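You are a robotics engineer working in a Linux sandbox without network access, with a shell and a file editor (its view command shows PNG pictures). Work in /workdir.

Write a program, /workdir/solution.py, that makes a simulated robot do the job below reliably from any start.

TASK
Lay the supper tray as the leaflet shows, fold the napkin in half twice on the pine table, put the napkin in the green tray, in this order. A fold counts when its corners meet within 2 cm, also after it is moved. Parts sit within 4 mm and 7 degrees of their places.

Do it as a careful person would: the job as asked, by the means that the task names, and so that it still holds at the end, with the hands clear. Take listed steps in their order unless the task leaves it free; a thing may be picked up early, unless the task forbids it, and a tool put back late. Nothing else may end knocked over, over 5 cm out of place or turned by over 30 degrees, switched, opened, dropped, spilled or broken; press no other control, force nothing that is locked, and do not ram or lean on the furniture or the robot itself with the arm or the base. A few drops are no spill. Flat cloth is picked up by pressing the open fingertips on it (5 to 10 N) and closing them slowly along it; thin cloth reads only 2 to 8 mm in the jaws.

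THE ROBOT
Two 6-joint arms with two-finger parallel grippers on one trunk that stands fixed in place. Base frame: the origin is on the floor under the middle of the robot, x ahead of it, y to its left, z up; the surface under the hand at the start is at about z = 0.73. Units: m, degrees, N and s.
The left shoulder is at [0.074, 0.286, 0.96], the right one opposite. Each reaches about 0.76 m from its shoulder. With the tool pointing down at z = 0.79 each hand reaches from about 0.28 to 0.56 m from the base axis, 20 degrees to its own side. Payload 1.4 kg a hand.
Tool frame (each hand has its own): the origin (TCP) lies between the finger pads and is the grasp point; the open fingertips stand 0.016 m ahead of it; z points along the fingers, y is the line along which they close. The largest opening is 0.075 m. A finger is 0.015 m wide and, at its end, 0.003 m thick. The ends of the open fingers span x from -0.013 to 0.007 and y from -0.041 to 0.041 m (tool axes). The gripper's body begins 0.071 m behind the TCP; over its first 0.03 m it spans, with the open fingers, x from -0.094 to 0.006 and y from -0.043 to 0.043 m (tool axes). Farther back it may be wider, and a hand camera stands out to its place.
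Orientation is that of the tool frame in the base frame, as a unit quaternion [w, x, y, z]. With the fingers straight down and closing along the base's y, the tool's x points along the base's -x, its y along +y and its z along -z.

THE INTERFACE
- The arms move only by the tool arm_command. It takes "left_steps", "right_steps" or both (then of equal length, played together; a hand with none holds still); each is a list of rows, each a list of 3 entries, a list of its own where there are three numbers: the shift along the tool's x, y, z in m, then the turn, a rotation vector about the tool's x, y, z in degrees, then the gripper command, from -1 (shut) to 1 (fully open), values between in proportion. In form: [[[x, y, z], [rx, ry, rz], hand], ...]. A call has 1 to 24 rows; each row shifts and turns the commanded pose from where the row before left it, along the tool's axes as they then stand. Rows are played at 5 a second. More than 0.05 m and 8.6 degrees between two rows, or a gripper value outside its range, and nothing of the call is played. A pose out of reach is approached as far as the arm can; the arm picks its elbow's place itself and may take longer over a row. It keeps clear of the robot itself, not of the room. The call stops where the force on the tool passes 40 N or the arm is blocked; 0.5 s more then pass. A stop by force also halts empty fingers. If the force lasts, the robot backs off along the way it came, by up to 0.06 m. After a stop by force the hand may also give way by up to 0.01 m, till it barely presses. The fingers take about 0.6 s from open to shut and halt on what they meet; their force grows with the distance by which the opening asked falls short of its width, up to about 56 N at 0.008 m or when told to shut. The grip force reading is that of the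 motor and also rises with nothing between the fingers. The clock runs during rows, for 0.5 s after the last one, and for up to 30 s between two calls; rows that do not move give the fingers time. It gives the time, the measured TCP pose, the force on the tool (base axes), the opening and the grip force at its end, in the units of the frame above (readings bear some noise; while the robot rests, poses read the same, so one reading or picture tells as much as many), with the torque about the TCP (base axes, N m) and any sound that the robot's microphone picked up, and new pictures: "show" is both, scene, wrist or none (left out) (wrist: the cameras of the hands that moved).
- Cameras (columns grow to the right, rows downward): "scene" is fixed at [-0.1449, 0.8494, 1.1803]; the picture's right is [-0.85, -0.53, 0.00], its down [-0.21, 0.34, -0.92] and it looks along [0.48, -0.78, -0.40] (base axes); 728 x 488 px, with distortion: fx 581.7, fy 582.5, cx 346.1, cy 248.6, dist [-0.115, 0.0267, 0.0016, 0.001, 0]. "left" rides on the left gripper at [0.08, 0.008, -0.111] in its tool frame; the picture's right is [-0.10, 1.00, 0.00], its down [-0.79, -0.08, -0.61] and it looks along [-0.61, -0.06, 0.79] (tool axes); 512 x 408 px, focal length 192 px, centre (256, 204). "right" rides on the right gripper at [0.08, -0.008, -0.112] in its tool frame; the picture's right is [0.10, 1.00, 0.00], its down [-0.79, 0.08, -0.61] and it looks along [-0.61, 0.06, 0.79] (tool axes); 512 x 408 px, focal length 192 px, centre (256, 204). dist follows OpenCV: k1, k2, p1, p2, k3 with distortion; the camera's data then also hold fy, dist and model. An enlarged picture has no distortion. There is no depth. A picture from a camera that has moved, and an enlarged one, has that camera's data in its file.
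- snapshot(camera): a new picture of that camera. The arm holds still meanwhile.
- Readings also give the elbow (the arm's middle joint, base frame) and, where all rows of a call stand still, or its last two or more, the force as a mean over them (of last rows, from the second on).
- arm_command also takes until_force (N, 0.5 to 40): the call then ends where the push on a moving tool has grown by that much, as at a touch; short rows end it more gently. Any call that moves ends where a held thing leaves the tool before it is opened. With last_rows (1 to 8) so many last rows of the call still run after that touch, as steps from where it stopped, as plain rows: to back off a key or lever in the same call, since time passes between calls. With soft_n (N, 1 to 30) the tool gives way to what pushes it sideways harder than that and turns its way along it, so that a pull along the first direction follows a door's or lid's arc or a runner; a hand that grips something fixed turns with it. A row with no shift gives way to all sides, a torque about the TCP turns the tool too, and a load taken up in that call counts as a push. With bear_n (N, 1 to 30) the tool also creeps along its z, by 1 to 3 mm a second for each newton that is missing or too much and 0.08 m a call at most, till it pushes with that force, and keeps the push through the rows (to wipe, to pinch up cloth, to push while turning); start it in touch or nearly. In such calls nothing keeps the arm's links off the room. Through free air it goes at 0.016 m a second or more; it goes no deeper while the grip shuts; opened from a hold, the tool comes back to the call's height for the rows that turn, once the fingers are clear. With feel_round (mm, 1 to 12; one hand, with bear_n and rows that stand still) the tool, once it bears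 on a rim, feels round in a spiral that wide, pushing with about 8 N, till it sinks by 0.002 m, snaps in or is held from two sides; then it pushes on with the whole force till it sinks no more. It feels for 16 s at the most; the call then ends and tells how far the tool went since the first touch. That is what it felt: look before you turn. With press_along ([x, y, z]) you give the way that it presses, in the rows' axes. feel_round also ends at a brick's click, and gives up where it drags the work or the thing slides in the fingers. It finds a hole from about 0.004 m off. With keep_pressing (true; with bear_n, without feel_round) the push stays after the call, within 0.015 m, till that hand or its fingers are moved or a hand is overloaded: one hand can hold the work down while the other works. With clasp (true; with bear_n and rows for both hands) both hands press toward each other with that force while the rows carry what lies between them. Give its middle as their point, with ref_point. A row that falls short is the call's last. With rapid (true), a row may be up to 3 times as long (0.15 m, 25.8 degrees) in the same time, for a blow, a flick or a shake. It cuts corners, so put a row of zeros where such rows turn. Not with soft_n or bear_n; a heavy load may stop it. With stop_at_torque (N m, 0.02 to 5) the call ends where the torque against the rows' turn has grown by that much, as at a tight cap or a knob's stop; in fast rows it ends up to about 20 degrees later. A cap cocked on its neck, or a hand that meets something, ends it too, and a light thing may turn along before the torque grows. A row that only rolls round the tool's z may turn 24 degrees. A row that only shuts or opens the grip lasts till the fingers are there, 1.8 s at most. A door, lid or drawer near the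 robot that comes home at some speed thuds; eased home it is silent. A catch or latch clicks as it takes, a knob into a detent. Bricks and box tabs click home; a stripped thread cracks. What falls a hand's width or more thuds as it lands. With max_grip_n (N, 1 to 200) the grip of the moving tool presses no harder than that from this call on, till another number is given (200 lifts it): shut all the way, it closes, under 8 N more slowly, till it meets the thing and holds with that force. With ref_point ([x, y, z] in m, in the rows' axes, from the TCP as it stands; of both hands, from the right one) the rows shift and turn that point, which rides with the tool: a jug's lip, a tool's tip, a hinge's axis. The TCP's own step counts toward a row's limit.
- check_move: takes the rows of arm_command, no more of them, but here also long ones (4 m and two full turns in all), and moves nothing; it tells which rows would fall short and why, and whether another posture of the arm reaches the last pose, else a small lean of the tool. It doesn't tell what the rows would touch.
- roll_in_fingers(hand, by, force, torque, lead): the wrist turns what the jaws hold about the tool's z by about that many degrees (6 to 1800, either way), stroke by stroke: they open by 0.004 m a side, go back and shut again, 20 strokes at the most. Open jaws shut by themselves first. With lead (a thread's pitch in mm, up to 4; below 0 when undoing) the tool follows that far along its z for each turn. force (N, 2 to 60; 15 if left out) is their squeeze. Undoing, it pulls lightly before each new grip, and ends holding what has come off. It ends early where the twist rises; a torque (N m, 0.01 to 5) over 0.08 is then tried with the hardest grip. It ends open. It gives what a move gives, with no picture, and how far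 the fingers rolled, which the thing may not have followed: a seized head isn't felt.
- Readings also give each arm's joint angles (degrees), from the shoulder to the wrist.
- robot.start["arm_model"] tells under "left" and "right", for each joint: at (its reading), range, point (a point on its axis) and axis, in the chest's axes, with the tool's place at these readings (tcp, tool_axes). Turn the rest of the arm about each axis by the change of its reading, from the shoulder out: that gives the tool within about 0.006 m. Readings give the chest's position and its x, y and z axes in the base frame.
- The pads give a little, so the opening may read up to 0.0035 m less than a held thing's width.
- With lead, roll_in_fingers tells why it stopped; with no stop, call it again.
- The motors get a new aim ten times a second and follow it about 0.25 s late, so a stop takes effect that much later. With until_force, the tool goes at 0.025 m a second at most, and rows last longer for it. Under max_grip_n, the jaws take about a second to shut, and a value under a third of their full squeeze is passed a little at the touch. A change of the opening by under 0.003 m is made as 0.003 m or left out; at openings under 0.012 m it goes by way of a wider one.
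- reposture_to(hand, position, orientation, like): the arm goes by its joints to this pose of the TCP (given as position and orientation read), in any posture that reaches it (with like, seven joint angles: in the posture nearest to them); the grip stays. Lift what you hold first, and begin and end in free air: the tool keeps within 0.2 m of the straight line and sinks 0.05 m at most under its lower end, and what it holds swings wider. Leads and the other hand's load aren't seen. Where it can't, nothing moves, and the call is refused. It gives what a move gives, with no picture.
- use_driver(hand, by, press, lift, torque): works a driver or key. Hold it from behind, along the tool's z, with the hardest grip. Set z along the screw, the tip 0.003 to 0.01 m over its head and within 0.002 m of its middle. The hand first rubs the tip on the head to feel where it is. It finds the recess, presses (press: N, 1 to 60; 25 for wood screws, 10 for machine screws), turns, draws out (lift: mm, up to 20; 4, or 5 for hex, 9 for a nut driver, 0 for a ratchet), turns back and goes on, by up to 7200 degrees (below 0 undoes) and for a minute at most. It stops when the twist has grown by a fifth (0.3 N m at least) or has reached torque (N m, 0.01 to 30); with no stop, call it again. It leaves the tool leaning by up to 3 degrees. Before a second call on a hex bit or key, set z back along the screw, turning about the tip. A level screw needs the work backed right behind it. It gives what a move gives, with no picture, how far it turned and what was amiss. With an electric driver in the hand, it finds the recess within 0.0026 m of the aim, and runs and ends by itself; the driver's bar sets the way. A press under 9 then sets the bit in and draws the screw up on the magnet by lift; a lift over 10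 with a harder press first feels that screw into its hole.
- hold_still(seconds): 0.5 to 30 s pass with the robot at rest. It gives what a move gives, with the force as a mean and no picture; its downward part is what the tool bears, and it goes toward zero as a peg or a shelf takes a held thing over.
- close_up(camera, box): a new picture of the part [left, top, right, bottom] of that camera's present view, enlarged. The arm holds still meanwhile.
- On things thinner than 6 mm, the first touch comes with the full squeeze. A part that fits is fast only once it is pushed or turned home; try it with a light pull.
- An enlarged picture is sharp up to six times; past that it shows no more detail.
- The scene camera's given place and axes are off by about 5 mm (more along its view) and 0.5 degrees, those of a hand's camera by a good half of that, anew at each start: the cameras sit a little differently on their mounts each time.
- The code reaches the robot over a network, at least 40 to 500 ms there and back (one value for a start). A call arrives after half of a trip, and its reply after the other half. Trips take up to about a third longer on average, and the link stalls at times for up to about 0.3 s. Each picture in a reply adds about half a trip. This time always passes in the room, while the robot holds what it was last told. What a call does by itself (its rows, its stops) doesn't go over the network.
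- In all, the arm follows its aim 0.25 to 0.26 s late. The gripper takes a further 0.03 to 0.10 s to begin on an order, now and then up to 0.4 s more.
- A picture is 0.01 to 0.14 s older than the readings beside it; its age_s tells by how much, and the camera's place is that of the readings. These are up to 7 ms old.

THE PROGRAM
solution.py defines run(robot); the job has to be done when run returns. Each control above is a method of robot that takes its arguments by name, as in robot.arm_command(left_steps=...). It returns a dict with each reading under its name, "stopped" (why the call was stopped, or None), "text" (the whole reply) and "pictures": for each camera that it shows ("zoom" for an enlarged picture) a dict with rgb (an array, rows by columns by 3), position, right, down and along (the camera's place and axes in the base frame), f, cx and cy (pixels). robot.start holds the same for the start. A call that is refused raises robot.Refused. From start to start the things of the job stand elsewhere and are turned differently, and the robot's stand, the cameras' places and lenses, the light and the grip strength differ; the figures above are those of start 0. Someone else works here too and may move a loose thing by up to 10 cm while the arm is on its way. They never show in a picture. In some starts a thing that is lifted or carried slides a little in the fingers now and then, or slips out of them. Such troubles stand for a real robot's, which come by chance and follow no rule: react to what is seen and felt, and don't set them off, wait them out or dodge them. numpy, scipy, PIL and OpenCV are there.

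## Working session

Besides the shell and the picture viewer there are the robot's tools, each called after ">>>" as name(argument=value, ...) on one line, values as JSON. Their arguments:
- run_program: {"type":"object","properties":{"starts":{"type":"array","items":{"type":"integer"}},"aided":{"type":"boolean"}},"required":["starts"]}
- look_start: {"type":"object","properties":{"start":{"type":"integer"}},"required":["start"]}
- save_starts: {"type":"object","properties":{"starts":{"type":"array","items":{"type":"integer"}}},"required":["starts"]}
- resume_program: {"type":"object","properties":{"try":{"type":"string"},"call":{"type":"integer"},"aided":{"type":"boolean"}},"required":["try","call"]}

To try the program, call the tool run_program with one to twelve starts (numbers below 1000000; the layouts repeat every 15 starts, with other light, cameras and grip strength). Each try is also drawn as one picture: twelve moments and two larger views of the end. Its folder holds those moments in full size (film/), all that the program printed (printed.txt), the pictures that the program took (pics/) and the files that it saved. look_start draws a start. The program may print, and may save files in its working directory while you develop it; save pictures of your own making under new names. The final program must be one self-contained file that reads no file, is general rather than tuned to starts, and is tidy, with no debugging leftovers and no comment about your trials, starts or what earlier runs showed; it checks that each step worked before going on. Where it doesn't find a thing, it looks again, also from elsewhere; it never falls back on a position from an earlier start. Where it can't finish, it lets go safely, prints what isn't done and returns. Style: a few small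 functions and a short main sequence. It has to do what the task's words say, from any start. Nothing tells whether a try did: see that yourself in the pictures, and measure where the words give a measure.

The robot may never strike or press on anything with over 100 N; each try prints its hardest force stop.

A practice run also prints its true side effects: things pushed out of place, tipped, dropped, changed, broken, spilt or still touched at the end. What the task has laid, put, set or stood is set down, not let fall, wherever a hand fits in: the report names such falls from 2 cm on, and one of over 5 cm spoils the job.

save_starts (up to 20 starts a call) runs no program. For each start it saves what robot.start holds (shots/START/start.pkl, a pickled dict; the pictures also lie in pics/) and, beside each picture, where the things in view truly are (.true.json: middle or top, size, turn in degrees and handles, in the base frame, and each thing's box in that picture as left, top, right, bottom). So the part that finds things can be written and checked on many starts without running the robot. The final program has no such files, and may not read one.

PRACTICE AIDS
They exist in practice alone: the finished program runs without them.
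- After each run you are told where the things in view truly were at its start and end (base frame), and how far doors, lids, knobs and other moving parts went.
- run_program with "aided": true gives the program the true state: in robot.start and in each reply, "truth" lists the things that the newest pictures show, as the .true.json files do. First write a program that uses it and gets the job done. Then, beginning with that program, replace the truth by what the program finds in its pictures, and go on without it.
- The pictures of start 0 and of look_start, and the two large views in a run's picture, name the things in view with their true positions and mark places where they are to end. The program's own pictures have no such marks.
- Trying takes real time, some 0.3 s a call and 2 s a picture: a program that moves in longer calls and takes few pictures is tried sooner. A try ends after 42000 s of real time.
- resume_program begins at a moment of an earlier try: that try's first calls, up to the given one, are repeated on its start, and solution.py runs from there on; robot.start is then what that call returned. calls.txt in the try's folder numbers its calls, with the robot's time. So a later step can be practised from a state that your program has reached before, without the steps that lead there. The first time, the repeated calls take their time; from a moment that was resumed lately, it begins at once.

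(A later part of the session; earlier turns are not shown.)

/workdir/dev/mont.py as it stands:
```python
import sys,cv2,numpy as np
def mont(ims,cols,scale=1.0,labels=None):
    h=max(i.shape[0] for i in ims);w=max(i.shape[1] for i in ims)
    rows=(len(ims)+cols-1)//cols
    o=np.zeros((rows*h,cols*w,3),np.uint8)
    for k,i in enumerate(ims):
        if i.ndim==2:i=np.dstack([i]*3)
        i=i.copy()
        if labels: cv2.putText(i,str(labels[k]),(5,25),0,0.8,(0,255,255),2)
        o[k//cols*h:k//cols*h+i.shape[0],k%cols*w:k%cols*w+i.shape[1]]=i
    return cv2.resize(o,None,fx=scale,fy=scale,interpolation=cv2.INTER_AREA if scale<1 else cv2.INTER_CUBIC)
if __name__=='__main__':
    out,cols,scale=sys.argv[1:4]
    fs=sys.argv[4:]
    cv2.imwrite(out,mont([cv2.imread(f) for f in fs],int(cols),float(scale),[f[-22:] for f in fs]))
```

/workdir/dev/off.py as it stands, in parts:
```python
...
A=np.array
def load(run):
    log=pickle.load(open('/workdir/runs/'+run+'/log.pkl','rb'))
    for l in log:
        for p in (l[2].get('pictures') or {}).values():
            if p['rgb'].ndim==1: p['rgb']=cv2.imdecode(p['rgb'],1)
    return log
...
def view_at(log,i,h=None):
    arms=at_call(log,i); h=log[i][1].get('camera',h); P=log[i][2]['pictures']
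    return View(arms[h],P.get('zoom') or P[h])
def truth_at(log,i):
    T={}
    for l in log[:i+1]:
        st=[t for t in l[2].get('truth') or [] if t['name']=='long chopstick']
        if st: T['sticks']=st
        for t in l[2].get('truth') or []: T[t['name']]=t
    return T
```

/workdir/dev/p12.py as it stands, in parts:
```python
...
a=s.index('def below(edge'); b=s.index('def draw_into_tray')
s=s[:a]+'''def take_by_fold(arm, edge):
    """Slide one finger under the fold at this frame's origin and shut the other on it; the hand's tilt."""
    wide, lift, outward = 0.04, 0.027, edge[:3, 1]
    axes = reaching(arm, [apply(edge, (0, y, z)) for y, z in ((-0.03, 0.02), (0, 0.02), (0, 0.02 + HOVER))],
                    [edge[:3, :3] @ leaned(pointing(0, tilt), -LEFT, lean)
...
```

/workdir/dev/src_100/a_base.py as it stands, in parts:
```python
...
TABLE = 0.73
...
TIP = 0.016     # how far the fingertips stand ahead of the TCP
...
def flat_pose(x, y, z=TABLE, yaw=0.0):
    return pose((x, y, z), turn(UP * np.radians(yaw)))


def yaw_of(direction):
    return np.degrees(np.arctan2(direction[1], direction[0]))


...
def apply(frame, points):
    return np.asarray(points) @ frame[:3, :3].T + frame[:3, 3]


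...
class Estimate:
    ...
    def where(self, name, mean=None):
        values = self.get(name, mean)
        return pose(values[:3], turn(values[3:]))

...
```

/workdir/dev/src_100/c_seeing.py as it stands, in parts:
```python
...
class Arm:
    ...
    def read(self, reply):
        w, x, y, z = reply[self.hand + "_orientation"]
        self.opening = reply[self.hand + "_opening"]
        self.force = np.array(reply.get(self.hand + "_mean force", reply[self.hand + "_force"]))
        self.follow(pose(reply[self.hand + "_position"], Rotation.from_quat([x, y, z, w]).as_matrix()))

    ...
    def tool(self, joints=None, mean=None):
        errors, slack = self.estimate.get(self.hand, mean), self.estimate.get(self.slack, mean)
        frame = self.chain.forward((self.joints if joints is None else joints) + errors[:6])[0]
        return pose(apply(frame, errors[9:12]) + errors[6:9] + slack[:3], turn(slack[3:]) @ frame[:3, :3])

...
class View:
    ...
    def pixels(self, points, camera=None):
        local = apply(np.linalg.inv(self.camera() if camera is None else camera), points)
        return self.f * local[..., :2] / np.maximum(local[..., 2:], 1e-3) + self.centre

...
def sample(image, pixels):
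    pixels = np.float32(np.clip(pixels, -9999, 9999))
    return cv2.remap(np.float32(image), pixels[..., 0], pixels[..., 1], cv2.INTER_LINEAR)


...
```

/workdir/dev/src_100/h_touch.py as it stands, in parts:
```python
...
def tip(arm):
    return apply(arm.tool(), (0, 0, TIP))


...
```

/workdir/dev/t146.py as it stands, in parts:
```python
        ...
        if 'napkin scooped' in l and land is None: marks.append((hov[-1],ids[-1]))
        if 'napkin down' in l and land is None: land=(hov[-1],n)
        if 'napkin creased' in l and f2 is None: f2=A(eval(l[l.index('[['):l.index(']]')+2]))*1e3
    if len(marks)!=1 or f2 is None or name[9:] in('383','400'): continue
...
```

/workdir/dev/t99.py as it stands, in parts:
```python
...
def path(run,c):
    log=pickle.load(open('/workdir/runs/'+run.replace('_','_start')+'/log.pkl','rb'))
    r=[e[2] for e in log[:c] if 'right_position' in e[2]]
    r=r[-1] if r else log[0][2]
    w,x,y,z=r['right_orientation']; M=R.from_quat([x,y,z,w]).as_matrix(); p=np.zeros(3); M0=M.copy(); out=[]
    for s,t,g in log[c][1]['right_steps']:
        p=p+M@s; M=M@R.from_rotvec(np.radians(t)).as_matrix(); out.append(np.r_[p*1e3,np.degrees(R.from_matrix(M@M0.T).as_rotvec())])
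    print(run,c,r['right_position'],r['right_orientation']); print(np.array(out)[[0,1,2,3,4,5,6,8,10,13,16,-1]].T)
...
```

View /workdir/dev/m1.jpg

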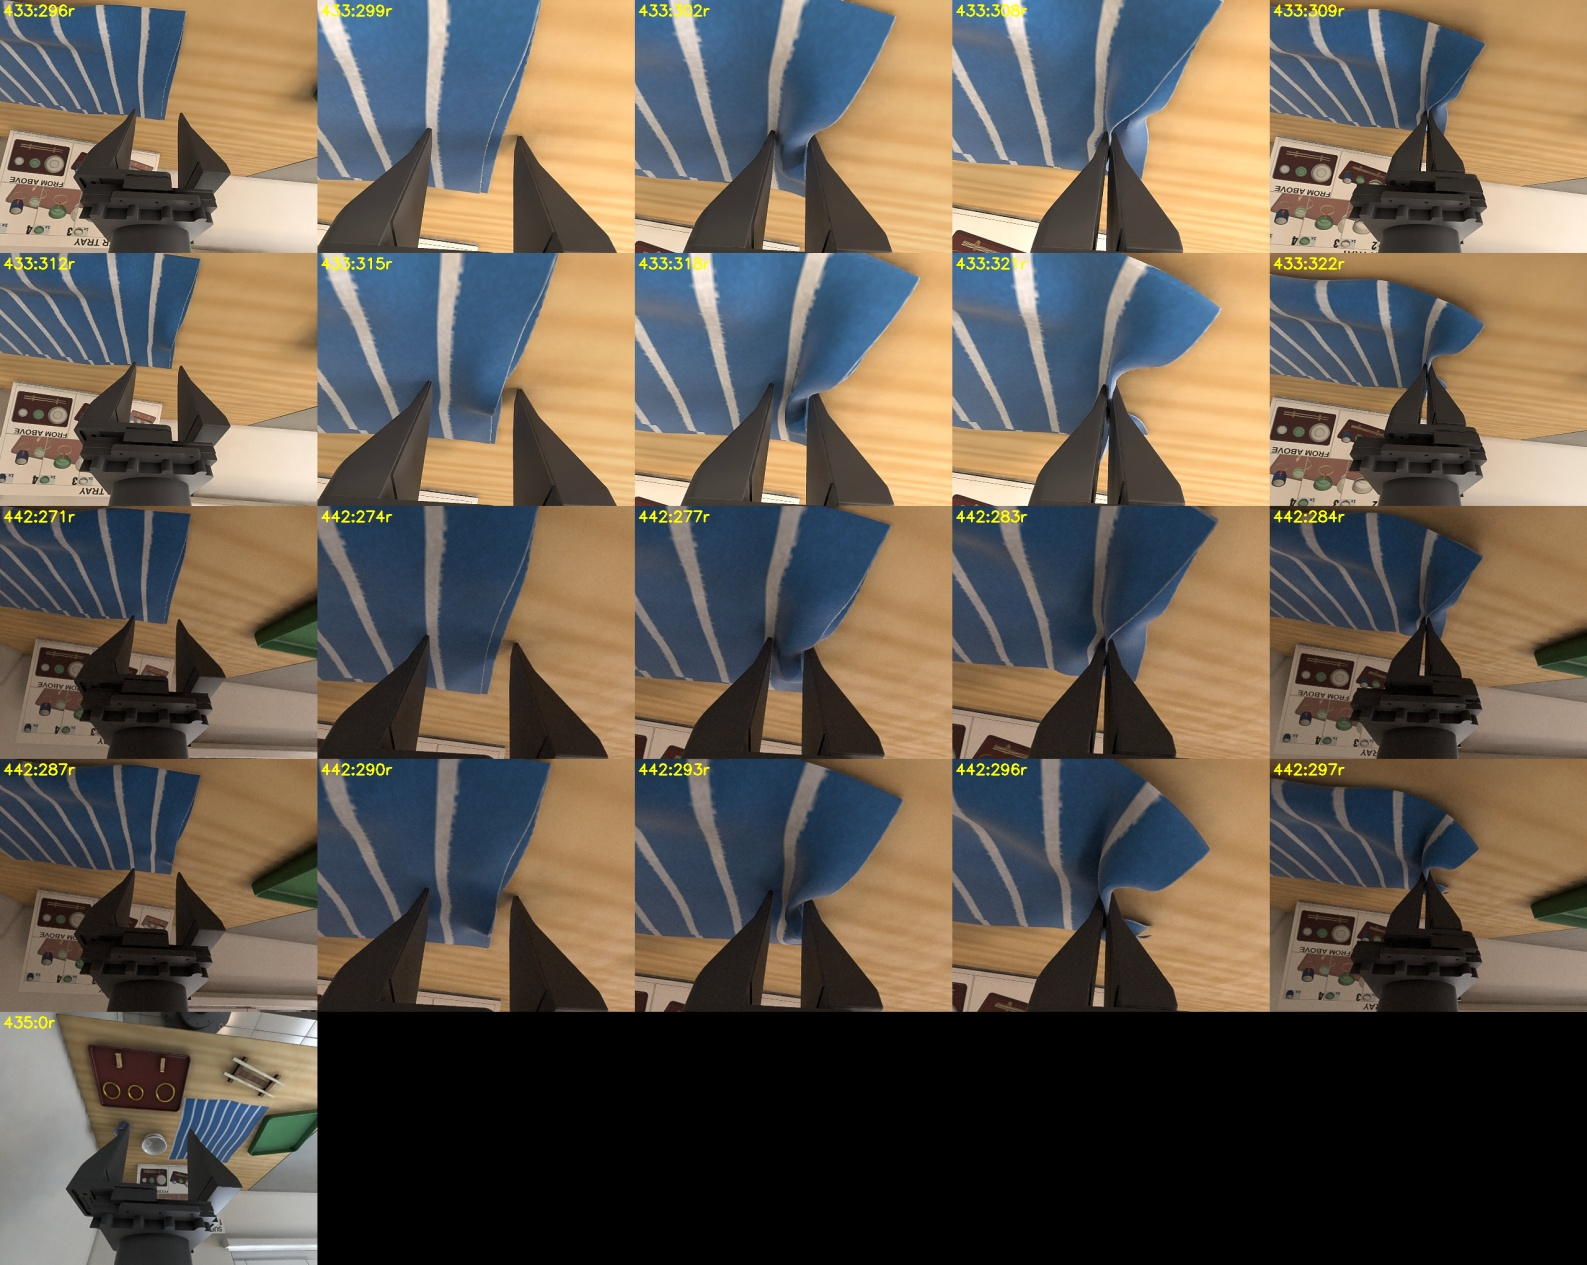

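```bash
cd /workdir/dev && cat off.py | head -60; cat t140.py | head -40
```

```text
"""offline helpers: exec the sources, draw fits"""
import glob,pickle,sys,time,json
from mont import mont
SHOWN=[];VERB=[True]
def TRACE(kind,*a):
    if kind=='fit':
        view,name,mean,points,pixels,found,matched,res=a
        TRACE.last=(name,len(found),int(found.sum()),int(matched),round(float(np.median(abs(res))),2))
        if VERB[0]: print('   fit',*TRACE.last)
        if not hasattr(view,'im'): view.im=cv2.resize(np.uint8(np.clip(view.rgb[...,::-1],0,255)),None,fx=2,fy=2,interpolation=cv2.INTER_CUBIC); SHOWN.append(view.im)
        u=view.pixels(apply(view.arm.estimate.where(name,mean),points),view.camera(mean))
        for p,q,f in zip(u,pixels,found):
            cv2.circle(view.im,tuple(np.int32(p*2+1).tolist()),2 if view.f<250 else 5,(255,255,0) if f else (255,0,255),-1)
            if f: cv2.circle(view.im,tuple(np.int32(q*2+1).tolist()),1,(0,0,255),-1)
    elif VERB[0]: print('  ',kind,*a)
for f in sorted(glob.glob('/workdir/src/*.py')): exec(compile(open(f).read(),f,'exec'))
np.set_printoptions(linewidth=200,suppress=True,precision=4)
A=np.array
def load(run):
    log=pickle.load(open('/workdir/runs/'+run+'/log.pkl','rb'))
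    for l in log:
        for p in (l[2].get('pictures') or {}).values():
            if p['rgb'].ndim==1: p['rgb']=cv2.imdecode(p['rgb'],1)
    return log
def arm_str(a):
    e=a.estimate.get(a.hand); return ' '.join(str(np.round(v,1)) for v in(np.degrees(e[:6]),e[6:9]*1e3,e[9:12]*1e3,e[12:15]*1e3,np.degrees(e[15:])))
class Replay:
    class Refused(Exception): pass
    def __init__(s,log): s.log=log; s.i=0; s.start=log[0][2]
    def __getattr__(s,n):
        def f(**k):
            s.i+=1; assert s.log[s.i][0]==n,(s.i,n,s.log[s.i][0]); return s.log[s.i][2]
        return f
def at_call(log,i):
    """arms in the state before call i, then having read its reply"""
    e,st,extra=pickle.loads(log[i][3]); est=Estimate(); r=Replay(log); r.i=i; arms={h:Arm(r,h,est) for h in HANDS}; est.__dict__.update(e)
    for a,d in zip(arms.values(),st):
        a.__dict__.update(d)
        if a.hand+'_position' in log[i][2]: a.read(log[i][2])
    return arms
def view_at(log,i,h=None):
    arms=at_call(log,i); h=log[i][1].get('camera',h); P=log[i][2]['pictures']
    return View(arms[h],P.get('zoom') or P[h])
def truth_at(log,i):
    T={}
    for l in log[:i+1]:
        st=[t for t in l[2].get('truth') or [] if t['name']=='long chopstick']
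        if st: T['sticks']=st
        for t in l[2].get('truth') or []: T[t['name']]=t
    return T
"""slide of the strip's right corners during the scoop: at press, after sweep, after shut"""
import sys,glob,re,pickle,numpy as np,os
rows=[]
for d in sorted(sum((glob.glob('/workdir/runs/%s_*'%r) for r in sys.argv[1:]),[])):
    if not os.path.exists(d+'/out.txt'): continue
    L=open(d+'/out.txt').read().splitlines(); n=0; st=None; ids=[]; sc=None; f2=None; tr=None
    for l in L:
        m=re.match(r'#(\d+)',l)
        if m: n=int(m.group(1))
        if 'napkin pressed' in l and st is None: st=n
        if st and not sc and m and "close_up {'camera': 'right', 'box': [126" in l: ids.append(n)
        if 'napkin scooped' in l and not sc: sc=n
        if 'napkin FOLD2' in l and f2 is None: f2=np.array(eval(l[l.index('[['):l.index(']]')+2]))*1e3
        if 'napkin TRAY' in l: tr=np.array(eval(l[l.index('[['):l.index(']]')+2]))*1e3
    if not sc or f2 is None: continue
    log=pickle.load(open(d+'/log.pkl','rb'))
    def C(i):
        for k in range(i,0,-1):
            for t in log[k][2].get('truth') or []:
                if t['name']=='napkin': return np.array(t['own_corners'])*1e3
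    c=[C(i) for i in [st]+ids[:3]]
    ns=sum('napkin scooped' in l for l in L); nu=sum('NOTE unjam' in l for l in L)
    s=[(x-c[0])[[0,3],1] for x in c[1:]]
    rel=(f2-f2[0])[1:,1]
    mp=lambda q:max(np.linalg.norm(a-b) for a in q for b in q)
    print(d[-12:].replace('_start',' '),'L%-2d'%(int(d.split('start')[1])%15),*['%3.0f/%3.0f '%tuple(v) for v in s],'| c3-c0 %3.0f>%3.0f | f2 y'%((c[0][3]-c[0][0])[1],(c[-1][3]-c[-1][0])[1]),'%4.0f%4.0f%4.0f'%tuple(rel),'c2-c1 %3.0f'%(rel[1]-rel[0]),'max %3.0f %3.0f'%(mp(f2),mp(tr) if tr is not None else 0),'*'*(ns-1)+'j'*nu)
```

```bash
cd /workdir/dev && cat > t149.py <<'EOF'
"""finger position against the stripe and the mesh at each scoop's press, with the outcome"""
from off import *
import re,os
VERB[0]=False
R=[]
for d in sorted(sum((glob.glob('/workdir/runs/%s_*'%r) for r in sys.argv[1:]),[])):
    if not os.path.exists(d+'/log.pkl'): continue
    L=open(d+'/out.txt').read().splitlines(); n=0; on=False; S=[]; cur=None; f2=None
    for l in L:
        m=re.match(r'#(\d+)',l)
        if m: n=int(m.group(1))
        if 'napkin pressed' in l: on=True
        if 'napkin down' in l: on=False
        if on and m and "close_up {'camera': 'right', 'box': [126" in l:
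            if cur is None: cur=dict(ids=[],unjam=[])
            cur['ids'].append(n)
        if on and cur and 'HELD' in l and 'held' not in cur: cur['held']=[float(x) for x in re.findall(r'[-\d.]+',l)]
        if on and cur and 'NOTE unjam' in l: cur['unjam'].append(float(l.split()[-1]))
        if on and cur and 'napkin scooped' in l: cur['C']=A(eval(l[l.index('[['):l.index(']]')+2]))*1e3; S.append(cur); cur=None
        if 'napkin creased' in l and f2 is None: f2=A(eval(l[l.index('[['):l.index(']]')+2]))*1e3
    if not S or f2 is None: continue
    log=pickle.load(open(d+'/log.pkl','rb'))
    for k,s in enumerate(S):
        for i in s['ids'][:3]:
            p=log[i][2]['pictures']['zoom']
            if p['rgb'].ndim==1: p['rgb']=cv2.imdecode(p['rgb'],1)
        i=s['ids'][0]; v=view_at(log,i); a=v.arm; C=A(truth_at(log,i)['napkin']['own_corners']); yaw=yaw_of(C[1]-C[0])-90
        F=flat_pose(*tip(a)[:2],TABLE,yaw); T=a.tool(); fin=[apply(np.linalg.inv(F)@T,(0,sg*a.opening/2,TIP)) for sg in(-1,1)]; fin.sort(key=lambda p:p[1])
        ys=np.arange(-.05,.04,.0005); P=apply(F,np.c_[np.full(len(ys),-.011),ys,np.full(len(ys),.003)]); c=sample(v.rgb,v.pixels(P))
        w=c[:,0]/c[:,2]; blue=w<.7; hem=ys[np.where(blue)[0].max()]; m=(ys<hem-.015)&(ys>hem-.062); ww=np.clip(w[m]-.65,0,1); stripe=(ys[m]*ww).sum()/ww.sum()
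        c1=apply(np.linalg.inv(F),C[1]); c2=apply(np.linalg.inv(F),C[2])
        r=dict(name=d[-12:].replace('_start','_'),k=k,last=k==len(S)-1,fin_stripe=(fin[0][1]-stripe)*1e3,hem_stripe=(hem-stripe)*1e3,gap=(fin[1][1]-hem)*1e3,x1=c1[0]*1e3,x2=c2[0]*1e3,shear=(c2[1]-c1[1])*1e3,
               tilt=np.degrees(np.arcsin(T[:3,2]@F[:3,0])),yawerr=yaw_of(T[:3,1])-90-yaw,held=s['held'],unjam=s['unjam'],c1z=s['C'][1,2]-732,over=((f2[1]+f2[2]-f2[0]-f2[3])/2)@F[:3,1],ids=s['ids'])
        R.append(r)
        print(r['name'],k,*['%s %5.1f'%(q,r[q]) for q in('fin_stripe','hem_stripe','gap','x1','x2','shear','tilt','yawerr','c1z')],r['held'],r['unjam'] or '','over %.0f'%r['over'] if r['last'] else 'RETRY')
pickle.dump(R,open('t149.pkl','wb'))
EOF
time python3 t149.py 058 076 079 089 098 100 105 > t149.txt; cut -c1-190 t149.txt | sed 's/fin_stripe/fs/;s/hem_stripe/hs/;s/yawerr/ye/;s/shear/sh/'
```

```text
Traceback (most recent call last):
  File "/workdir/dev/t149.py", line 30, in <module>
    w=c[:,0]/c[:,2]; blue=w<.7; hem=ys[np.where(blue)[0].max()]; m=(ys<hem-.015)&(ys>hem-.062); ww=np.clip(w[m]-.65,0,1); stripe=(ys[m]*ww).sum()/ww.sum()
             ~^^^^^
IndexError: index 2 is out of bounds for axis 1 with size 1

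real	0m1.176s
user	0m0.990s
sys	0m0.230s
```

```bash
cd /workdir/dev && sed -n 128,176p ../src/c_seeing.py; sed -n 262,280p ../src/c_seeing.py
```

```text
    def pixels(self, points, camera=None):
        local = apply(np.linalg.inv(self.camera() if camera is None else camera), points)
        return self.f * local[..., :2] / np.maximum(local[..., 2:], 1e-3) + self.centre

    def on_plane(self, pixels, z):
        camera = self.camera()
        rays = np.c_[(pixels - self.centre) / self.f, np.ones(len(pixels))] @ camera[:3, :3].T
        return camera[:3, 3] + rays * (z - camera[2, 3]) / np.minimum(rays[:, 2:], -1e-3)

    def open_pixels(self):
        """1 where the hand's own gripper doesn't hide the room."""
        mask = np.ones(self.rgb.shape[:2], np.float32)
        for piece in gripper_pieces(self.arm.opening):
            blot(mask, self.pixels(piece, self.arm.camera_in_tool()), self.f / 50)
        return mask

    def colours(self):
        """Masks of the colours that tell the things apart."""
        warm, tint = hues(self.rgb)
        lit = self.rgb.max(axis=2) > 30
        woody = lit & (np.abs(tint) < 0.13) & (warm > 0.25)
        wood = np.median(warm[woody]) if woody.mean() > 0.05 else PINE_WARMTH
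        blue = ndimage.binary_opening(lit & (warm < wood - 0.52) & (tint < -0.16))
        return {
            "red": lit & (tint > 0.25),
            "brown": (tint > 0.14) & (warm > 0.1),
            "green": lit & (tint < -0.16) & (warm > -0.04),
            "blue": blue,
            "cloth": lit & (warm < wood - 0.45) & (self.rgb[..., 2] > 1.18 * self.rgb[..., 0]),
            "pale": lit & (warm < wood - 0.28) & (tint > -0.2),
            "navy": (warm < wood - 0.48) & ~ndimage.binary_dilation(blue, iterations=4),
            "wood": woody & (warm > wood - 0.14),
            "white": (np.abs(tint) < 0.1) & (warm > -0.1) & (warm < wood - 0.2) & (self.rgb[..., 1] > 70),
        }


def blot(mask, pixels, border):
    """Clear the mask inside the hull of these pixels, and along it."""
    outline = cv2.convexHull(np.int32(pixels.round()))
    cv2.fillConvexPoly(mask, outline, 0)
    cv2.polylines(mask, [outline], True, 0, int(border))


def sample(image, pixels):
    pixels = np.float32(np.clip(pixels, -9999, 9999))
    return cv2.remap(np.float32(image), pixels[..., 0], pixels[..., 1], cv2.INTER_LINEAR)


def find_edge(view, edge, camera, reach, clear):


# The table seen from above, as a grid of cells.
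CELL = 0.002
GRID = np.stack(np.meshgrid(np.arange(0.1, 0.9, CELL), np.arange(-0.7, 0.6, CELL), indexing="ij"), axis=-1)


def from_above(view, z=TABLE):
    """The colour masks laid on the level plane at z; under "seen", where the view reaches."""
    pixels = view.pixels(np.dstack([GRID, np.full(GRID.shape[:2], z)]))
    seen = sample(view.open_pixels(), pixels) > 0.99
    masks = {name: seen & (sample(mask, pixels) > 0.5) for name, mask in view.colours().items()}
    masks["cloth"] &= sample(unhidden(view, "napkin"), pixels) > 0.99
    return {"seen": seen, "rgb": sample(view.rgb, pixels), **masks}


def stencil(outlines, yaw, margin):
    """Grid masks of some convex outlines turned by yaw, and of a band round them."""
    size = int((np.linalg.norm(np.concatenate(outlines), axis=1).max() + margin) / CELL) + 2
```

```bash
cd /workdir/dev && sed -i 's/c=sample(v.rgb,v.pixels(P))/c=sample(v.rgb,v.pixels(P)[None])[0]/' t149.py && time python3 t149.py 058 076 079 089 098 100 105 > t149.txt; cut -c1-190 t149.txt | sed 's/fin_stripe/fs/;s/hem_stripe/hs/;s/yawerr/ye/;s/shear/sh/;s/  */ /g'
```

```text
058_230 0 fs -1.7 hs 40.1 gap 9.8 x1 76.1 x2 73.5 sh 7.6 tilt 21.7 ye -0.9 c1z -1.0 [2.6, 5.0] over 66
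058_231 0 fs 8.7 hs 47.6 gap 12.9 x1 69.7 x2 54.3 sh 18.5 tilt 20.0 ye -1.3 c1z 12.0 [2.1, 6.1] over -2
058_234 0 fs 0.9 hs 41.4 gap 11.5 x1 68.4 x2 60.2 sh 5.5 tilt 23.9 ye -1.4 c1z -1.0 [1.6, 8.6] RETRY
058_234 1 fs -10.9 hs 32.4 gap 8.3 x1 71.7 x2 58.9 sh 2.3 tilt 23.5 ye -1.8 c1z 13.0 [2.4, 14.2] over 3
058_235 0 fs -3.8 hs 39.6 gap 8.4 x1 75.9 x2 73.4 sh 7.7 tilt 19.4 ye -0.5 c1z -1.0 [2.7, 6.5] over 4
058_237 0 fs -3.0 hs 39.5 gap 9.4 x1 77.3 x2 75.3 sh 5.0 tilt 19.8 ye -1.3 c1z 0.0 [6.8, 5.0] RETRY
058_237 1 fs -12.6 hs 33.2 gap 5.8 x1 73.8 x2 68.8 sh 4.0 tilt 19.6 ye -2.3 c1z 1.0 [3.0, 8.4] over 1
058_242 0 fs -3.9 hs 39.7 gap 7.7 x1 77.9 x2 76.4 sh 6.2 tilt 19.7 ye -1.0 c1z 1.0 [2.2, 9.5] over -8
058_244 0 fs -1.4 hs 40.5 gap 9.9 x1 77.4 x2 69.4 sh 0.6 tilt 19.8 ye -1.6 c1z 26.0 [2.0, 9.4] RETRY
058_244 1 fs -7.2 hs 35.7 gap 8.9 x1 71.6 x2 74.1 sh -2.6 tilt 19.9 ye -2.9 c1z 32.0 [2.0, 7.9] over 75
058_245 0 fs -0.7 hs 40.2 gap 10.9 x1 78.4 x2 76.7 sh 7.4 tilt 21.5 ye -0.8 c1z 0.0 [3.2, 5.7] over 5
058_250 0 fs 6.6 hs 49.0 gap 9.4 x1 61.7 x2 33.4 sh 19.9 tilt 21.3 ye -3.1 c1z 12.0 [1.5, 8.7] RETRY
058_250 1 fs 0.4 hs 34.1 gap 17.7 x1 64.0 x2 31.3 sh 13.9 tilt 21.4 ye -3.5 c1z 24.0 [2.3, 7.4] over -4
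058_257 0 fs -1.4 hs 37.5 gap 12.9 x1 77.8 x2 74.9 sh 2.2 tilt 19.8 ye -1.6 c1z -1.0 [2.4, 8.1] over -3
076_260 0 fs -1.4 hs 39.3 gap 10.7 x1 73.1 x2 72.7 sh 8.2 tilt 22.0 ye -1.1 c1z 0.0 [2.8, 5.7] over 1
076_261 0 fs -1.2 hs 40.2 gap 10.4 x1 74.2 x2 71.6 sh 7.2 tilt 19.7 ye -1.3 c1z 21.0 [2.6, 6.4] over -2
076_264 0 fs -2.3 hs 39.2 gap 10.4 x1 81.6 x2 78.4 sh 4.7 tilt 19.7 ye 0.1 c1z 0.0 [2.7, 8.4] over 6
076_265 0 fs -2.0 hs 39.7 gap 9.7 x1 74.4 x2 77.7 sh 5.4 tilt 19.6 ye -0.1 c1z 0.0 [7.8, 6.3] RETRY
076_265 1 fs -12.3 hs 30.3 gap 9.6 x1 67.8 x2 73.4 sh 1.6 tilt 19.4 ye -1.4 c1z -1.0 [2.4, 6.6] over 5
076_272 0 fs -0.9 hs 37.4 gap 13.4 x1 76.6 x2 70.9 sh 3.5 tilt 20.2 ye -1.7 c1z -1.0 [3.2, 6.5] over 0
076_275 0 fs -2.6 hs 39.9 gap 9.5 x1 79.3 x2 76.4 sh 5.7 tilt 19.3 ye -0.7 c1z -1.0 [2.8, 6.0] over 6
076_276 0 fs -1.8 hs 38.5 gap 11.3 x1 76.6 x2 73.2 sh 7.3 tilt 19.6 ye -0.6 c1z -1.0 [2.8, 7.3] over -0
076_279 0 fs -1.6 hs 40.8 gap 9.4 x1 74.0 x2 71.1 sh 7.5 tilt 22.0 ye -1.0 c1z -1.0 [7.2, 4.9] RETRY
076_279 1 fs -11.4 hs 31.5 gap 8.8 x1 71.7 x2 65.7 sh 6.1 tilt 21.8 ye -1.4 c1z 1.0 [2.9, 13.6] over 1
076_280 0 fs -2.5 hs 40.0 gap 9.4 x1 73.9 x2 74.4 sh 7.1 tilt 19.8 ye -0.3 c1z 41.0 [2.7, 5.7] over 10
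076_287 0 fs -2.0 hs 40.4 gap 9.4 x1 79.5 x2 76.0 sh 4.4 tilt 19.7 ye -1.4 c1z 0.0 [2.7, 7.2] over -2
079_291 0 fs -4.5 hs 35.9 gap 11.4 x1 73.5 x2 68.8 sh 3.5 tilt 20.1 ye -1.2 c1z -1.0 [2.6, 7.0] over 0
079_292 0 fs -2.9 hs 39.3 gap 9.2 x1 76.6 x2 73.5 sh 5.6 tilt 24.0 ye -0.9 c1z 0.0 [2.7, 9.4] over 7
079_294 0 fs -4.1 hs 39.7 gap 7.8 x1 72.7 x2 67.5 sh 5.0 tilt 23.8 ye -1.7 c1z -1.0 [3.0, 5.2] over -1
079_295 0 fs -4.1 hs 39.7 gap 7.7 x1 72.9 x2 67.0 sh 6.2 tilt 21.8 ye -1.2 c1z 0.0 [2.5, 6.6] over -0
079_296 0 fs -3.0 hs 39.4 gap 9.4 x1 71.9 x2 68.0 sh 5.1 tilt 19.7 ye -1.5 c1z -1.0 [2.6, 4.5] over -0
079_299 0 fs -2.9 hs 40.3 gap 8.2 x1 84.2 x2 80.9 sh 7.3 tilt 19.7 ye -0.5 c1z 2.0 [2.7, 7.6] over -1
079_304 0 fs -3.4 hs 40.6 gap 7.9 x1 67.8 x2 66.9 sh 6.3 tilt 19.9 ye -0.3 c1z 14.0 [1.6, 5.4] RETRY
079_304 1 fs -3.8 hs 41.9 gap 5.7 x1 64.3 x2 64.4 sh 6.1 tilt 20.1 ye -0.9 c1z 12.0 [9.5, 6.0] RETRY
079_304 2 fs -13.4 hs 30.3 gap 7.7 x1 66.9 x2 65.0 sh 6.4 tilt 20.0 ye -0.6 c1z 20.0 [2.1, 7.8] over -1
079_309 0 fs -2.8 hs 36.1 gap 12.9 x1 69.8 x2 38.1 sh -2.4 tilt 23.9 ye -0.7 c1z -1.0 [2.5, 9.2] over 4
079_319 0 fs 0.1 hs 39.9 gap 11.8 x1 78.8 x2 69.8 sh 0.8 tilt 20.3 ye -1.2 c1z 13.0 [2.4, 7.6] over 6
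079_334 0 fs -2.9 hs 37.6 gap 11.5 x1 74.6 x2 66.6 sh 0.5 tilt 20.0 ye -0.3 c1z -1.0 [2.5, 8.4] over 3
089_335 0 fs -0.7 hs 39.7 gap 11.4 x1 72.8 x2 69.7 sh 5.6 tilt 24.0 ye -0.9 c1z -1.0 [2.5, 8.3] over 1
089_336 0 fs -4.4 hs 39.9 gap 7.3 x1 71.7 x2 70.2 sh 7.1 tilt 19.3 ye -1.4 c1z 33.0 [9.4, 6.2] RETRY
089_336 1 fs -13.0 hs 29.8 gap 9.7 x1 65.8 x2 59.4 sh 6.6 tilt 19.9 ye -2.0 c1z 2.0 [8.1, 8.7] RETRY
089_336 2 fs -15.4 hs 29.2 gap 7.6 x1 66.6 x2 61.1 sh 6.5 tilt 20.1 ye -1.8 c1z 1.0 [8.1, 7.7] RETRY
089_336 3 fs -15.4 hs 29.1 gap 7.5 x1 71.5 x2 66.0 sh 6.5 tilt 19.7 ye -1.6 c1z 1.0 [8.3, 7.6] RETRY
089_336 4 fs -15.2 hs 28.4 gap 8.6 x1 68.2 x2 62.6 sh 5.5 tilt 19.6 ye -1.7 c1z 2.0 [2.1, 8.7] over -29
089_337 0 fs -3.2 hs 39.1 gap 9.4 x1 76.4 x2 73.3 sh 5.6 tilt 25.6 ye -2.2 c1z 0.0 [2.2, 14.1] over 4
089_338 0 fs -0.9 hs 40.5 gap 10.4 x1 73.9 x2 71.0 sh 8.0 tilt 19.6 ye -0.5 c1z 21.0 [9.9, 5.7] RETRY
089_338 1 fs -11.8 hs 27.6 gap 12.3 x1 67.4 x2 64.6 sh 6.1 tilt 19.6 ye -1.7 c1z 35.0 [10.4, 7.3] RETRY
089_338 2 fs -12.8 hs 27.3 gap 12.1 x1 63.7 x2 60.9 sh 6.1 tilt 19.8 ye -1.9 c1z -1.0 [2.9, 7.0] over 9
089_339 0 fs -4.1 hs 39.8 gap 7.9 x1 78.4 x2 75.6 sh 7.6 tilt 23.2 ye -0.1 c1z -1.0 [3.0, 5.2] over -3
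089_340 0 fs -1.4 hs 40.4 gap 9.9 x1 76.6 x2 72.8 sh 6.8 tilt 23.4 ye -1.4 c1z -1.0 [2.5, 5.9] over -3
089_341 0 fs -1.0 hs 40.4 gap 10.4 x1 72.3 x2 69.4 sh 5.1 tilt 19.8 ye -1.4 c1z -1.0 [2.3, 7.7] over 1
089_342 0 fs -2.5 hs 40.4 gap 8.9 x1 80.0 x2 78.2 sh 8.0 tilt 19.6 ye -0.7 c1z 30.0 [2.5, 7.7] over 1
089_343 0 fs 0.1 hs 39.4 gap 12.3 x1 74.9 x2 71.9 sh 6.0 tilt 19.6 ye -0.7 c1z 2.0 [2.4, 7.0] over 1
089_344 0 fs -1.5 hs 39.2 gap 10.7 x1 82.8 x2 81.2 sh 5.1 tilt 19.6 ye -0.3 c1z 8.0 [9.9, 4.3] RETRY
089_344 1 fs -12.9 hs 32.4 gap 6.3 x1 76.9 x2 72.4 sh 4.5 tilt 19.5 ye -1.6 c1z 22.0 [2.3, 9.4] over 4
089_345 0 fs -4.7 hs 39.5 gap 7.1 x1 74.6 x2 76.3 sh 5.8 tilt 19.8 ye -0.9 c1z 44.0 [2.4, 8.3] over 0
089_346 0 fs -0.3 hs 40.1 gap 11.4 x1 77.4 x2 73.4 sh 7.0 tilt 19.5 ye -0.7 c1z -1.0 [2.7, 6.8] over 0
098_347 0 fs -2.2 hs 41.0 gap 8.2 x1 75.9 x2 67.7 sh 7.0 tilt 19.8 ye -3.4 c1z 0.0 [7.9, 8.6] [1.8] RETRY
098_347 1 fs -11.2 hs 31.9 gap 8.1 x1 65.1 x2 61.0 sh -0.3 tilt 19.5 ye -6.9 c1z -1.0 [2.9, 7.1] over -3
098_348 0 fs 4.9 hs 44.7 gap 11.8 x1 73.5 x2 62.2 sh 13.6 tilt 19.6 ye -3.2 c1z 4.0 [2.1, 7.2] over -0
098_350 0 fs -1.7 hs 40.2 gap 10.0 x1 71.8 x2 68.0 sh 7.7 tilt 23.7 ye -1.8 c1z -1.0 [2.4, 8.1] over -1
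098_351 0 fs -4.5 hs 38.9 gap 8.4 x1 68.1 x2 65.5 sh 6.2 tilt 19.7 ye -1.4 c1z 1.0 [2.6, 7.9] over -4
098_353 0 fs 1.3 hs 39.7 gap 13.3 x1 75.4 x2 74.6 sh 6.0 tilt 20.0 ye -0.6 c1z 0.0 [2.6, 7.9] over 0
098_355 0 fs -3.0 hs 40.0 gap 8.9 x1 74.5 x2 70.6 sh 6.0 tilt 21.6 ye -1.5 c1z -1.0 [2.6, 4.2] over -1
098_357 0 fs -0.5 hs 39.4 gap 11.9 x1 82.0 x2 78.2 sh 6.1 tilt 19.5 ye -1.4 c1z -1.0 [2.6, 7.4] over 2
098_362 0 fs 3.3 hs 42.6 gap 12.3 x1 77.8 x2 70.4 sh 9.5 tilt 19.7 ye -0.1 c1z -1.0 [2.6, 5.5] over -4
098_363 0 fs 0.3 hs 40.1 gap 11.8 x1 74.2 x2 70.2 sh 7.0 tilt 19.5 ye -1.6 c1z 0.0 [2.6, 6.1] over -0
098_364 0 fs -1.6 hs 38.3 gap 11.9 x1 72.3 x2 67.7 sh 2.8 tilt 20.4 ye -0.1 c1z -1.0 [2.6, 8.0] over 3
098_379 0 fs 1.3 hs 43.7 gap 9.4 x1 67.4 x2 57.8 sh 8.1 tilt 20.1 ye -1.9 c1z 23.0 [2.5, 10.6] over -8
100_395 0 fs -1.9 hs 40.5 gap 9.4 x1 73.1 x2 70.4 sh 7.6 tilt 22.0 ye -1.3 c1z 31.0 [2.4, 7.6] over 1
100_396 0 fs -1.8 hs 38.6 gap 11.4 x1 76.7 x2 76.3 sh 6.1 tilt 19.7 ye -0.6 c1z 0.0 [2.6, 8.8] over 2
100_397 0 fs -2.4 hs 38.5 gap 10.9 x1 79.0 x2 77.6 sh 4.3 tilt 24.1 ye -0.5 c1z 13.0 [1.9, 6.3] RETRY
100_397 1 fs -15.3 hs 29.5 gap 6.9 x1 72.1 x2 76.8 sh -1.9 tilt 23.9 ye -2.8 c1z 2.0 [2.2, 9.7] over -14
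100_398 0 fs -3.8 hs 38.9 gap 8.7 x1 75.5 x2 73.6 sh 5.0 tilt 19.5 ye -1.0 c1z 0.0 [2.4, 6.8] over -3
100_399 0 fs -2.6 hs 38.7 gap 10.3 x1 76.7 x2 75.7 sh 5.3 tilt 19.6 ye -0.2 c1z -1.0 [2.6, 6.4] over 1
100_400 0 fs 1.5 hs 40.7 gap 12.2 x1 72.7 x2 73.2 sh 7.0 tilt 20.1 ye -0.4 c1z 0.0 [2.2, 12.5] over -20
100_401 0 fs -0.1 hs 39.7 gap 11.8 x1 71.9 x2 71.1 sh 5.0 tilt 19.5 ye -1.3 c1z 0.0 [2.6, 7.6] over 2
100_402 0 fs -2.9 hs 39.8 gap 8.7 x1 84.4 x2 84.5 sh 6.0 tilt 19.1 ye -0.9 c1z 0.0 [2.2, 7.3] over 7
100_403 0 fs 0.6 hs 40.0 gap 12.4 x1 76.8 x2 74.8 sh 7.0 tilt 19.7 ye -1.1 c1z -1.0 [2.6, 6.5] over -3
100_404 0 fs -2.1 hs 39.8 gap 9.9 x1 85.4 x2 81.9 sh 6.3 tilt 19.6 ye -0.9 c1z 0.0 [2.5, 8.2] over 3
100_405 0 fs 1.1 hs 41.0 gap 11.9 x1 77.5 x2 79.1 sh 5.9 tilt 19.8 ye -0.6 c1z 25.0 [2.2, 8.6] over 5
100_406 0 fs -2.2 hs 39.7 gap 9.9 x1 77.6 x2 72.2 sh 8.4 tilt 19.6 ye -2.9 c1z -1.0 [2.4, 9.1] over -1
105_422 0 fs 6.9 hs 44.7 gap 13.8 x1 79.8 x2 46.5 sh 14.1 tilt 19.6 ye -2.8 c1z 5.0 [1.9, 7.4] RETRY
105_422 1 fs -6.8 hs 34.4 gap 10.3 x1 82.0 x2 34.7 sh 1.2 tilt 19.6 ye -3.0 c1z 10.0 [2.4, 7.9] over -45
105_427 0 fs -5.3 hs 38.1 gap 8.4 x1 82.1 x2 78.9 sh 4.6 tilt 22.9 ye -1.0 c1z -1.0 [2.8, 4.5] over -1
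105_432 0 fs -0.6 hs 40.3 gap 10.9 x1 79.8 x2 78.9 sh 7.0 tilt 19.7 ye -1.3 c1z 40.0 [2.7, 7.6] over 3
105_433 0 fs -0.7 hs 40.8 gap 10.5 x1 77.3 x2 76.1 sh 7.0 tilt 19.6 ye -0.2 c1z 14.0 [10.5, 9.5] [1.5] RETRY
105_433 1 fs -8.1 hs 33.6 gap 9.7 x1 69.6 x2 69.6 sh 4.0 tilt 19.9 ye -1.8 c1z 46.0 [3.0, 7.3] over 11
105_434 0 fs -0.4 hs 39.3 gap 11.7 x1 80.6 x2 77.2 sh 6.3 tilt 20.0 ye -1.0 c1z 1.0 [2.7, 8.9] over 4
105_435 0 fs -0.4 hs 39.9 gap 11.3 x1 73.8 x2 74.2 sh 6.0 tilt 20.2 ye -0.5 c1z 0.0 [2.5, 7.5] over 2
105_436 0 fs -3.6 hs 40.1 gap 7.7 x1 76.9 x2 74.1 sh 7.1 tilt 19.5 ye -1.3 c1z 14.0 [9.2, 6.1] [2.0] over 4
105_437 0 fs -4.9 hs 36.6 gap 10.4 x1 78.2 x2 78.5 sh 2.0 tilt 19.6 ye -0.8 c1z 0.0 [2.6, 7.2] over 1
105_439 0 fs -5.4 hs 37.1 gap 9.5 x1 74.3 x2 73.3 sh 0.2 tilt 19.7 ye -1.1 c1z -1.0 [2.7, 7.9] over 1
105_440 0 fs -3.5 hs 40.4 gap 7.9 x1 69.4 x2 65.5 sh 6.8 tilt 23.6 ye -1.9 c1z -1.0 [6.4, 4.7] [2.4] over -0
105_442 0 fs -2.6 hs 39.8 gap 9.4 x1 77.2 x2 77.2 sh 6.1 tilt 22.0 ye -0.5 c1z 9.0 [10.4, 11.6] [1.8] RETRY
105_442 1 fs -9.0 hs 32.4 gap 10.4 x1 73.9 x2 77.8 sh -0.8 tilt 21.8 ye -2.0 c1z 7.0 [2.6, 11.7] over -10
105_457 0 fs -2.9 hs 40.3 gap 8.2 x1 76.5 x2 70.4 sh 6.1 tilt 24.1 ye -1.5 c1z 0.0 [2.3, 7.2] over -2
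real	0m12.417s
user	0m9.134s
sys	0m2.524s
```

```bash
cd /workdir/dev && cat e44.py; cat e43.py | head -50; sed -n 1,17p ../src/e_survey.py; sed -n 49,65p ../src/e_survey.py; for r in 076_start280 105_start432 089_start345; do grep -n -B4 -A2 "napkin scooped" ../runs/$r/out.txt | cut -c1-110; done
```

```text
S = {397: ([[626, 30], [468, 8], [517, -317], [673, -300]], (-4, 1)), 383: ([[550, 33], [397, 36], [392, -291], [545, -298]], (-4, -1))}
def main(r):
    import inspect
    arms, k = resume(r); left, right = arms; right.asked = 0.0
    corners = np.c_[A(S[k][0]) / 1e3, [TABLE] * 4]
    strip = frame_of(corners, SQUARE * (0.48, 1, 0) * NAPKIN / 2)
    G = globals(); text = SCOOP.replace('(0.002, 0.00205, 1), ', '').replace('def scoop_end', 'def scoop_rest'); exec(text, G)
    def scoop(arm, end):
        end = end @ pose((*(A(S[k][1]) / 1e3), 0))
        if V['back'][k]: steer({arm: shifted(arm.tool(), -V['back'][k] * end[:3, 1])})
        TRACE('tips', arm); TRACE('napkin', 'pushed')
        grip([arm], 0.022, 2); move({arm: [shifted(arm.tool(), HOVER * UP)]}, step=0.012)
        return scoop_rest(arm, end)
    old = G['find_folded'], G['crease']
    G.update(find_folded=lambda *a: strip, crease=lambda *a: None, scoop_end=scoop)
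    fold_along(arms)
    G.update(find_folded=old[0], crease=old[1])
    edge = find_folded(arms, (0.48, 0.51), 0.05) @ pose(NAPKIN / 4 * LEFT)
    TRACE('napkin', 'FOLD2')
    crease(right, edge, [(x, -0.02) for x in (0.04, -0.04, 0)], 0, 0.014)
    TRACE('napkin', 'creased')
SCOOP = 'def scoop_end(arm, end):\n    """Gather both layers at this frame\'s origin: one finger holds them down, the other sweeps in from the table.\n\n    It tells the hand\'s axes, and how far beyond the strip\'s middle line the hand holds.\n    """\n    wide, narrow, force, depth = 0.052, 0.022, 6, 0.044\n    axes = reaching(arm, [apply(end, (0, -0.02, height)) for height in (0, HOVER)],\n                    [end[:3, :3] @ pointing(0, tilt) for tilt in range(20, 36, 2)], wide)\n\n    def sweep(opening):\n        rolled = leaned(axes, -end[:3, 1], np.degrees(step / opening))\n        return finger_at(apply(end, (0, -depth, 2 * CLOTH)), rolled, -end[:3, 1], opening)\n\n    # A thin hold means that the cloth slid away under the inner finger, so that finger is then set lower.\n    for step, thinnest, straight_hem in ((0.002, 0.00205, 1), (0.001, 0.0018, 0), (0.0014, 0.0014, 0)):\n        end = end @ pose(end_of_strip(hover({arm: sweep(wide)}, wide)[arm], end, 1) * (straight_hem, 1, 1))\n        press({arm: sweep(wide)}, force)\n        feel_height(arm, CLOTH)\n        TRACE("tips", arm)  # DEV\n        stroke({arm: [(sweep(opening), opening, force) for opening in np.linspace(wide, narrow, 8)[1:]]})\n        ease_off({arm: advanced(arm.tool(), 0.3 * difference(arm.tool(), sweep(narrow)))}, 0.004, 0.008)\n        TRACE("tips", arm)  # DEV\n        shut([arm], 0.007)\n        for _ in range(3):\n            if arm.opening > 0.004:    # the hem stands across the jaws; it turns when they move off it\n                grip([arm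], 0.018, 2)\n                steer({arm: shifted(arm.tool(), 0.006 * end[:3, 0])})\n                grip([arm], 0.0, 3)\n                thinnest = min(thinnest, 0.0018)\n                TRACE("NOTE unjam", round(arm.opening * 1e3, 1))  # DEV\n        TRACE("tips", arm)  # DEV\n        TRACE("picture0", arm)  # DEV\n        TRACE("napkin", "scooped")  # DEV\n        if thinnest < arm.opening < 0.004 and not layer_left(arm, end):\n            return axes, (tip(arm) - end[:3, 3]) @ end[:3, 0]\n        grip([arm], narrow, 2)\n        move({arm: [shifted(arm.tool(), HOVER * UP)]}, step=0.012)\n    raise Failed("the fingers do not hold the two layers neatly")\n\n\n'
S = {'089_336': {'corners': [[586, 33], [429, 22], [450, -303], [605, -299]], 'end': (-4, -1), 'shut': 254, 'before': 246}, '089_338': {'corners': [[551, 38], [392, 33], [397, -294], [552, -297]], 'end': (-1, 1), 'shut': 247, 'before': 238}, '089_344': {'corners': [[575, 33], [417, 20], [443, -306], [599, -299]], 'end': (-5, -3), 'shut': 250, 'before': 241}, '076_265': {'corners': [[594, 38], [435, -1], [513, -317], [670, -286]], 'end': None, 'shut': 256, 'before': 247}, '076_279': {'corners': [[627, 29], [472, 7], [519, -317], [676, -301]], 'end': None, 'shut': 253, 'before': 245}, '058_237': {'corners': [[550, 33], [393, 38], [388, -289], [541, -300]], 'end': None, 'shut': 265, 'before': 256}}
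def main(r):
    arms, k = resume(r); left, right = arms; right.asked = 0.0
    s = next(v for x, v in S.items() if x.endswith(str(k)))
    corners = np.c_[A(s['corners']) / 1e3, [TABLE] * 4]
    strip = frame_of(corners, SQUARE * (0.48, 1, 0) * NAPKIN / 2)
    def scoop(arm, end):
        axes = reaching(arm, [apply(end, (0, -0.02, height)) for height in (0, HOVER)], [end[:3, :3] @ pointing(0, tilt) for tilt in range(20, 36, 2)], 0.052)
        end = end @ pose((*(A(s['end'] or (0, 0)) / 1e3), 0))
        print('  HELD0', arm.opening)
        for wide, dx, dz, yaw in V['ops']:
            if arm.opening < 0.004: break
            grip([arm], wide, 2)
            if dx or dz or yaw: steer({arm: tips_at(tip(arm) + dx * end[:3, 0] + dz * UP, turn(UP * np.radians(yaw)) @ arm.tool()[:3, :3])})
            TRACE('tips', arm)
            grip([arm], 0.0, 3); print('  HELD again', arm.opening, round((tip(arm)[2] - TABLE) * 1e3, 1))
        if arm.opening > 0.004: TRACE('tips', arm); return print('jammed') or 1 / 0
        TRACE('tips', arm); TRACE('napkin', 'scooped')
        return axes, (tip(arm) - end[:3, 3]) @ end[:3, 0]
    G = globals(); old = G['find_folded'], G['crease'], G['check_held']
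    def held(a): print('  HELD now', a[0].opening); TRACE('tips', a[0]); old[2](a)
    G.update(find_folded=lambda *a: strip, crease=lambda *a: None, scoop_end=scoop, check_held=held)
    fold_along(arms)
    G.update(find_folded=old[0], crease=old[1], check_held=old[2])
    edge = find_folded(arms, (0.48, 0.51), 0.05) @ pose(NAPKIN / 4 * LEFT)
    TRACE('napkin', 'FOLD2')
    crease(right, edge, [(x, -0.02) for x in (0.04, -0.04, 0)], 0, 0.014)
    TRACE('napkin', 'creased')
# ---------------------------------------------------------------- looking round

# Poses (x, y, z, yaw, tilt, roll) of the left and the right hand, well above all that stands on the table.
LOOKOUTS = [
    ((0.33, 0.28, 0.93, 0, -5, 0), (0.30, -0.28, 0.93, 0, -5, 0)),
    ((0.38, 0.28, 0.90, 70, 5, 0), (0.36, -0.20, 0.88, -75, 10, 0)),
    ((0.35, -0.08, 0.90, -5, -5, -20), (0.45, -0.32, 0.93, 0, 0, 0)),
    ((0.40, 0.28, 0.88, -75, 15, 0), (0.38, -0.30, 0.88, 70, 15, 0)),
]
ON_TABLE = [0.05, 0.05, 1e-4, 1e-4, 1e-4, 0.2]    # how uncertain the place and the turn of a tray are at first
TRAYS = {"tray": ("red", TRAY_HALF, 0.008), "green tray": ("green", (GREEN_HALF, GREEN_HALF), 0.02)}


def lookout(x, y, z, *angles):
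    return pose((x, y, z), pointing(*angles))


def overview(arms):
    """The colour masks of the whole table, each half as the hand above it sees it."""
    estimate = arms[0].estimate
    x = max(estimate.get("tray")[0] - 0.02, 0.27)
    y = (estimate.get("tray")[1] + estimate.get("green tray")[1]) / 2
    reply = move({arm: [lookout(x, y + 0.15 * arm.side, 1.03, -8 * arm.side, 15)] for arm in arms},
                 step=0.04, opening=WIDE, show="wrist")
    views = [View(arm, reply["pictures"][arm.hand]) for arm in arms]
    for view, (nearer, farther) in zip(views[::-1], itertools.permutations(TRAYS)):
        if not fit(view, nearer, 0.012):
            find_tray(view, nearer, False)
        fit(view, farther, 0.012)
    left, right = map(from_above, views)
    on_left = left["seen"] & ((GRID[..., 1] > y) | ~right["seen"])
    return {name: np.where(on_left, left[name], right[name]) for name in left if name != "rgb"}


565-#250 t=316.6   r3 [ 0.522 -0.025  0.748] F[-0.5, -0.2, 0.4] o=2.7 g=58
566-   HELD [2.7] [5.7]
567-#251 close_up {'camera': 'right', 'box': [126, 70, 386, 278]}
568-#252 snapshot {'camera': 'right'}
569:  napkin scooped [[0.659, -0.287, 0.731], [0.575, -0.035, 0.773], [0.575, 0.028, 0.731], [0.66, -0.282, 0.
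570-   reaching right 0 1
571-   reaching right 0 1
600-#277 t=319.8   r3 [0.459 0.009 0.756] F[0.5, 0.6, 0.9] o=2.7 g=22
601-   HELD [2.7] [7.6]
602-#278 close_up {'camera': 'right', 'box': [126, 70, 386, 278]}
603-#279 snapshot {'camera': 'right'}
604:  napkin scooped [[0.548, -0.29, 0.732], [0.526, 0.008, 0.772], [0.518, 0.034, 0.731], [0.544, -0.284, 0.7
605-#280 snapshot {'camera': 'right'}
606-   reaching right 0 1
560-#251 t=336.4   r3 [ 0.499 -0.008  0.755] F[-0.3, -0.6, -0.3] o=2.4 g=56
561-   HELD [2.4] [8.3]
562-#252 close_up {'camera': 'right', 'box': [126, 70, 386, 278]}
563-#253 snapshot {'camera': 'right'}
564:  napkin scooped [[0.614, -0.287, 0.731], [0.56, 0.0, 0.776], [0.555, 0.034, 0.731], [0.613, -0.28, 0.731]
565-   reaching right 0 1
566-   reaching right 0 1
```

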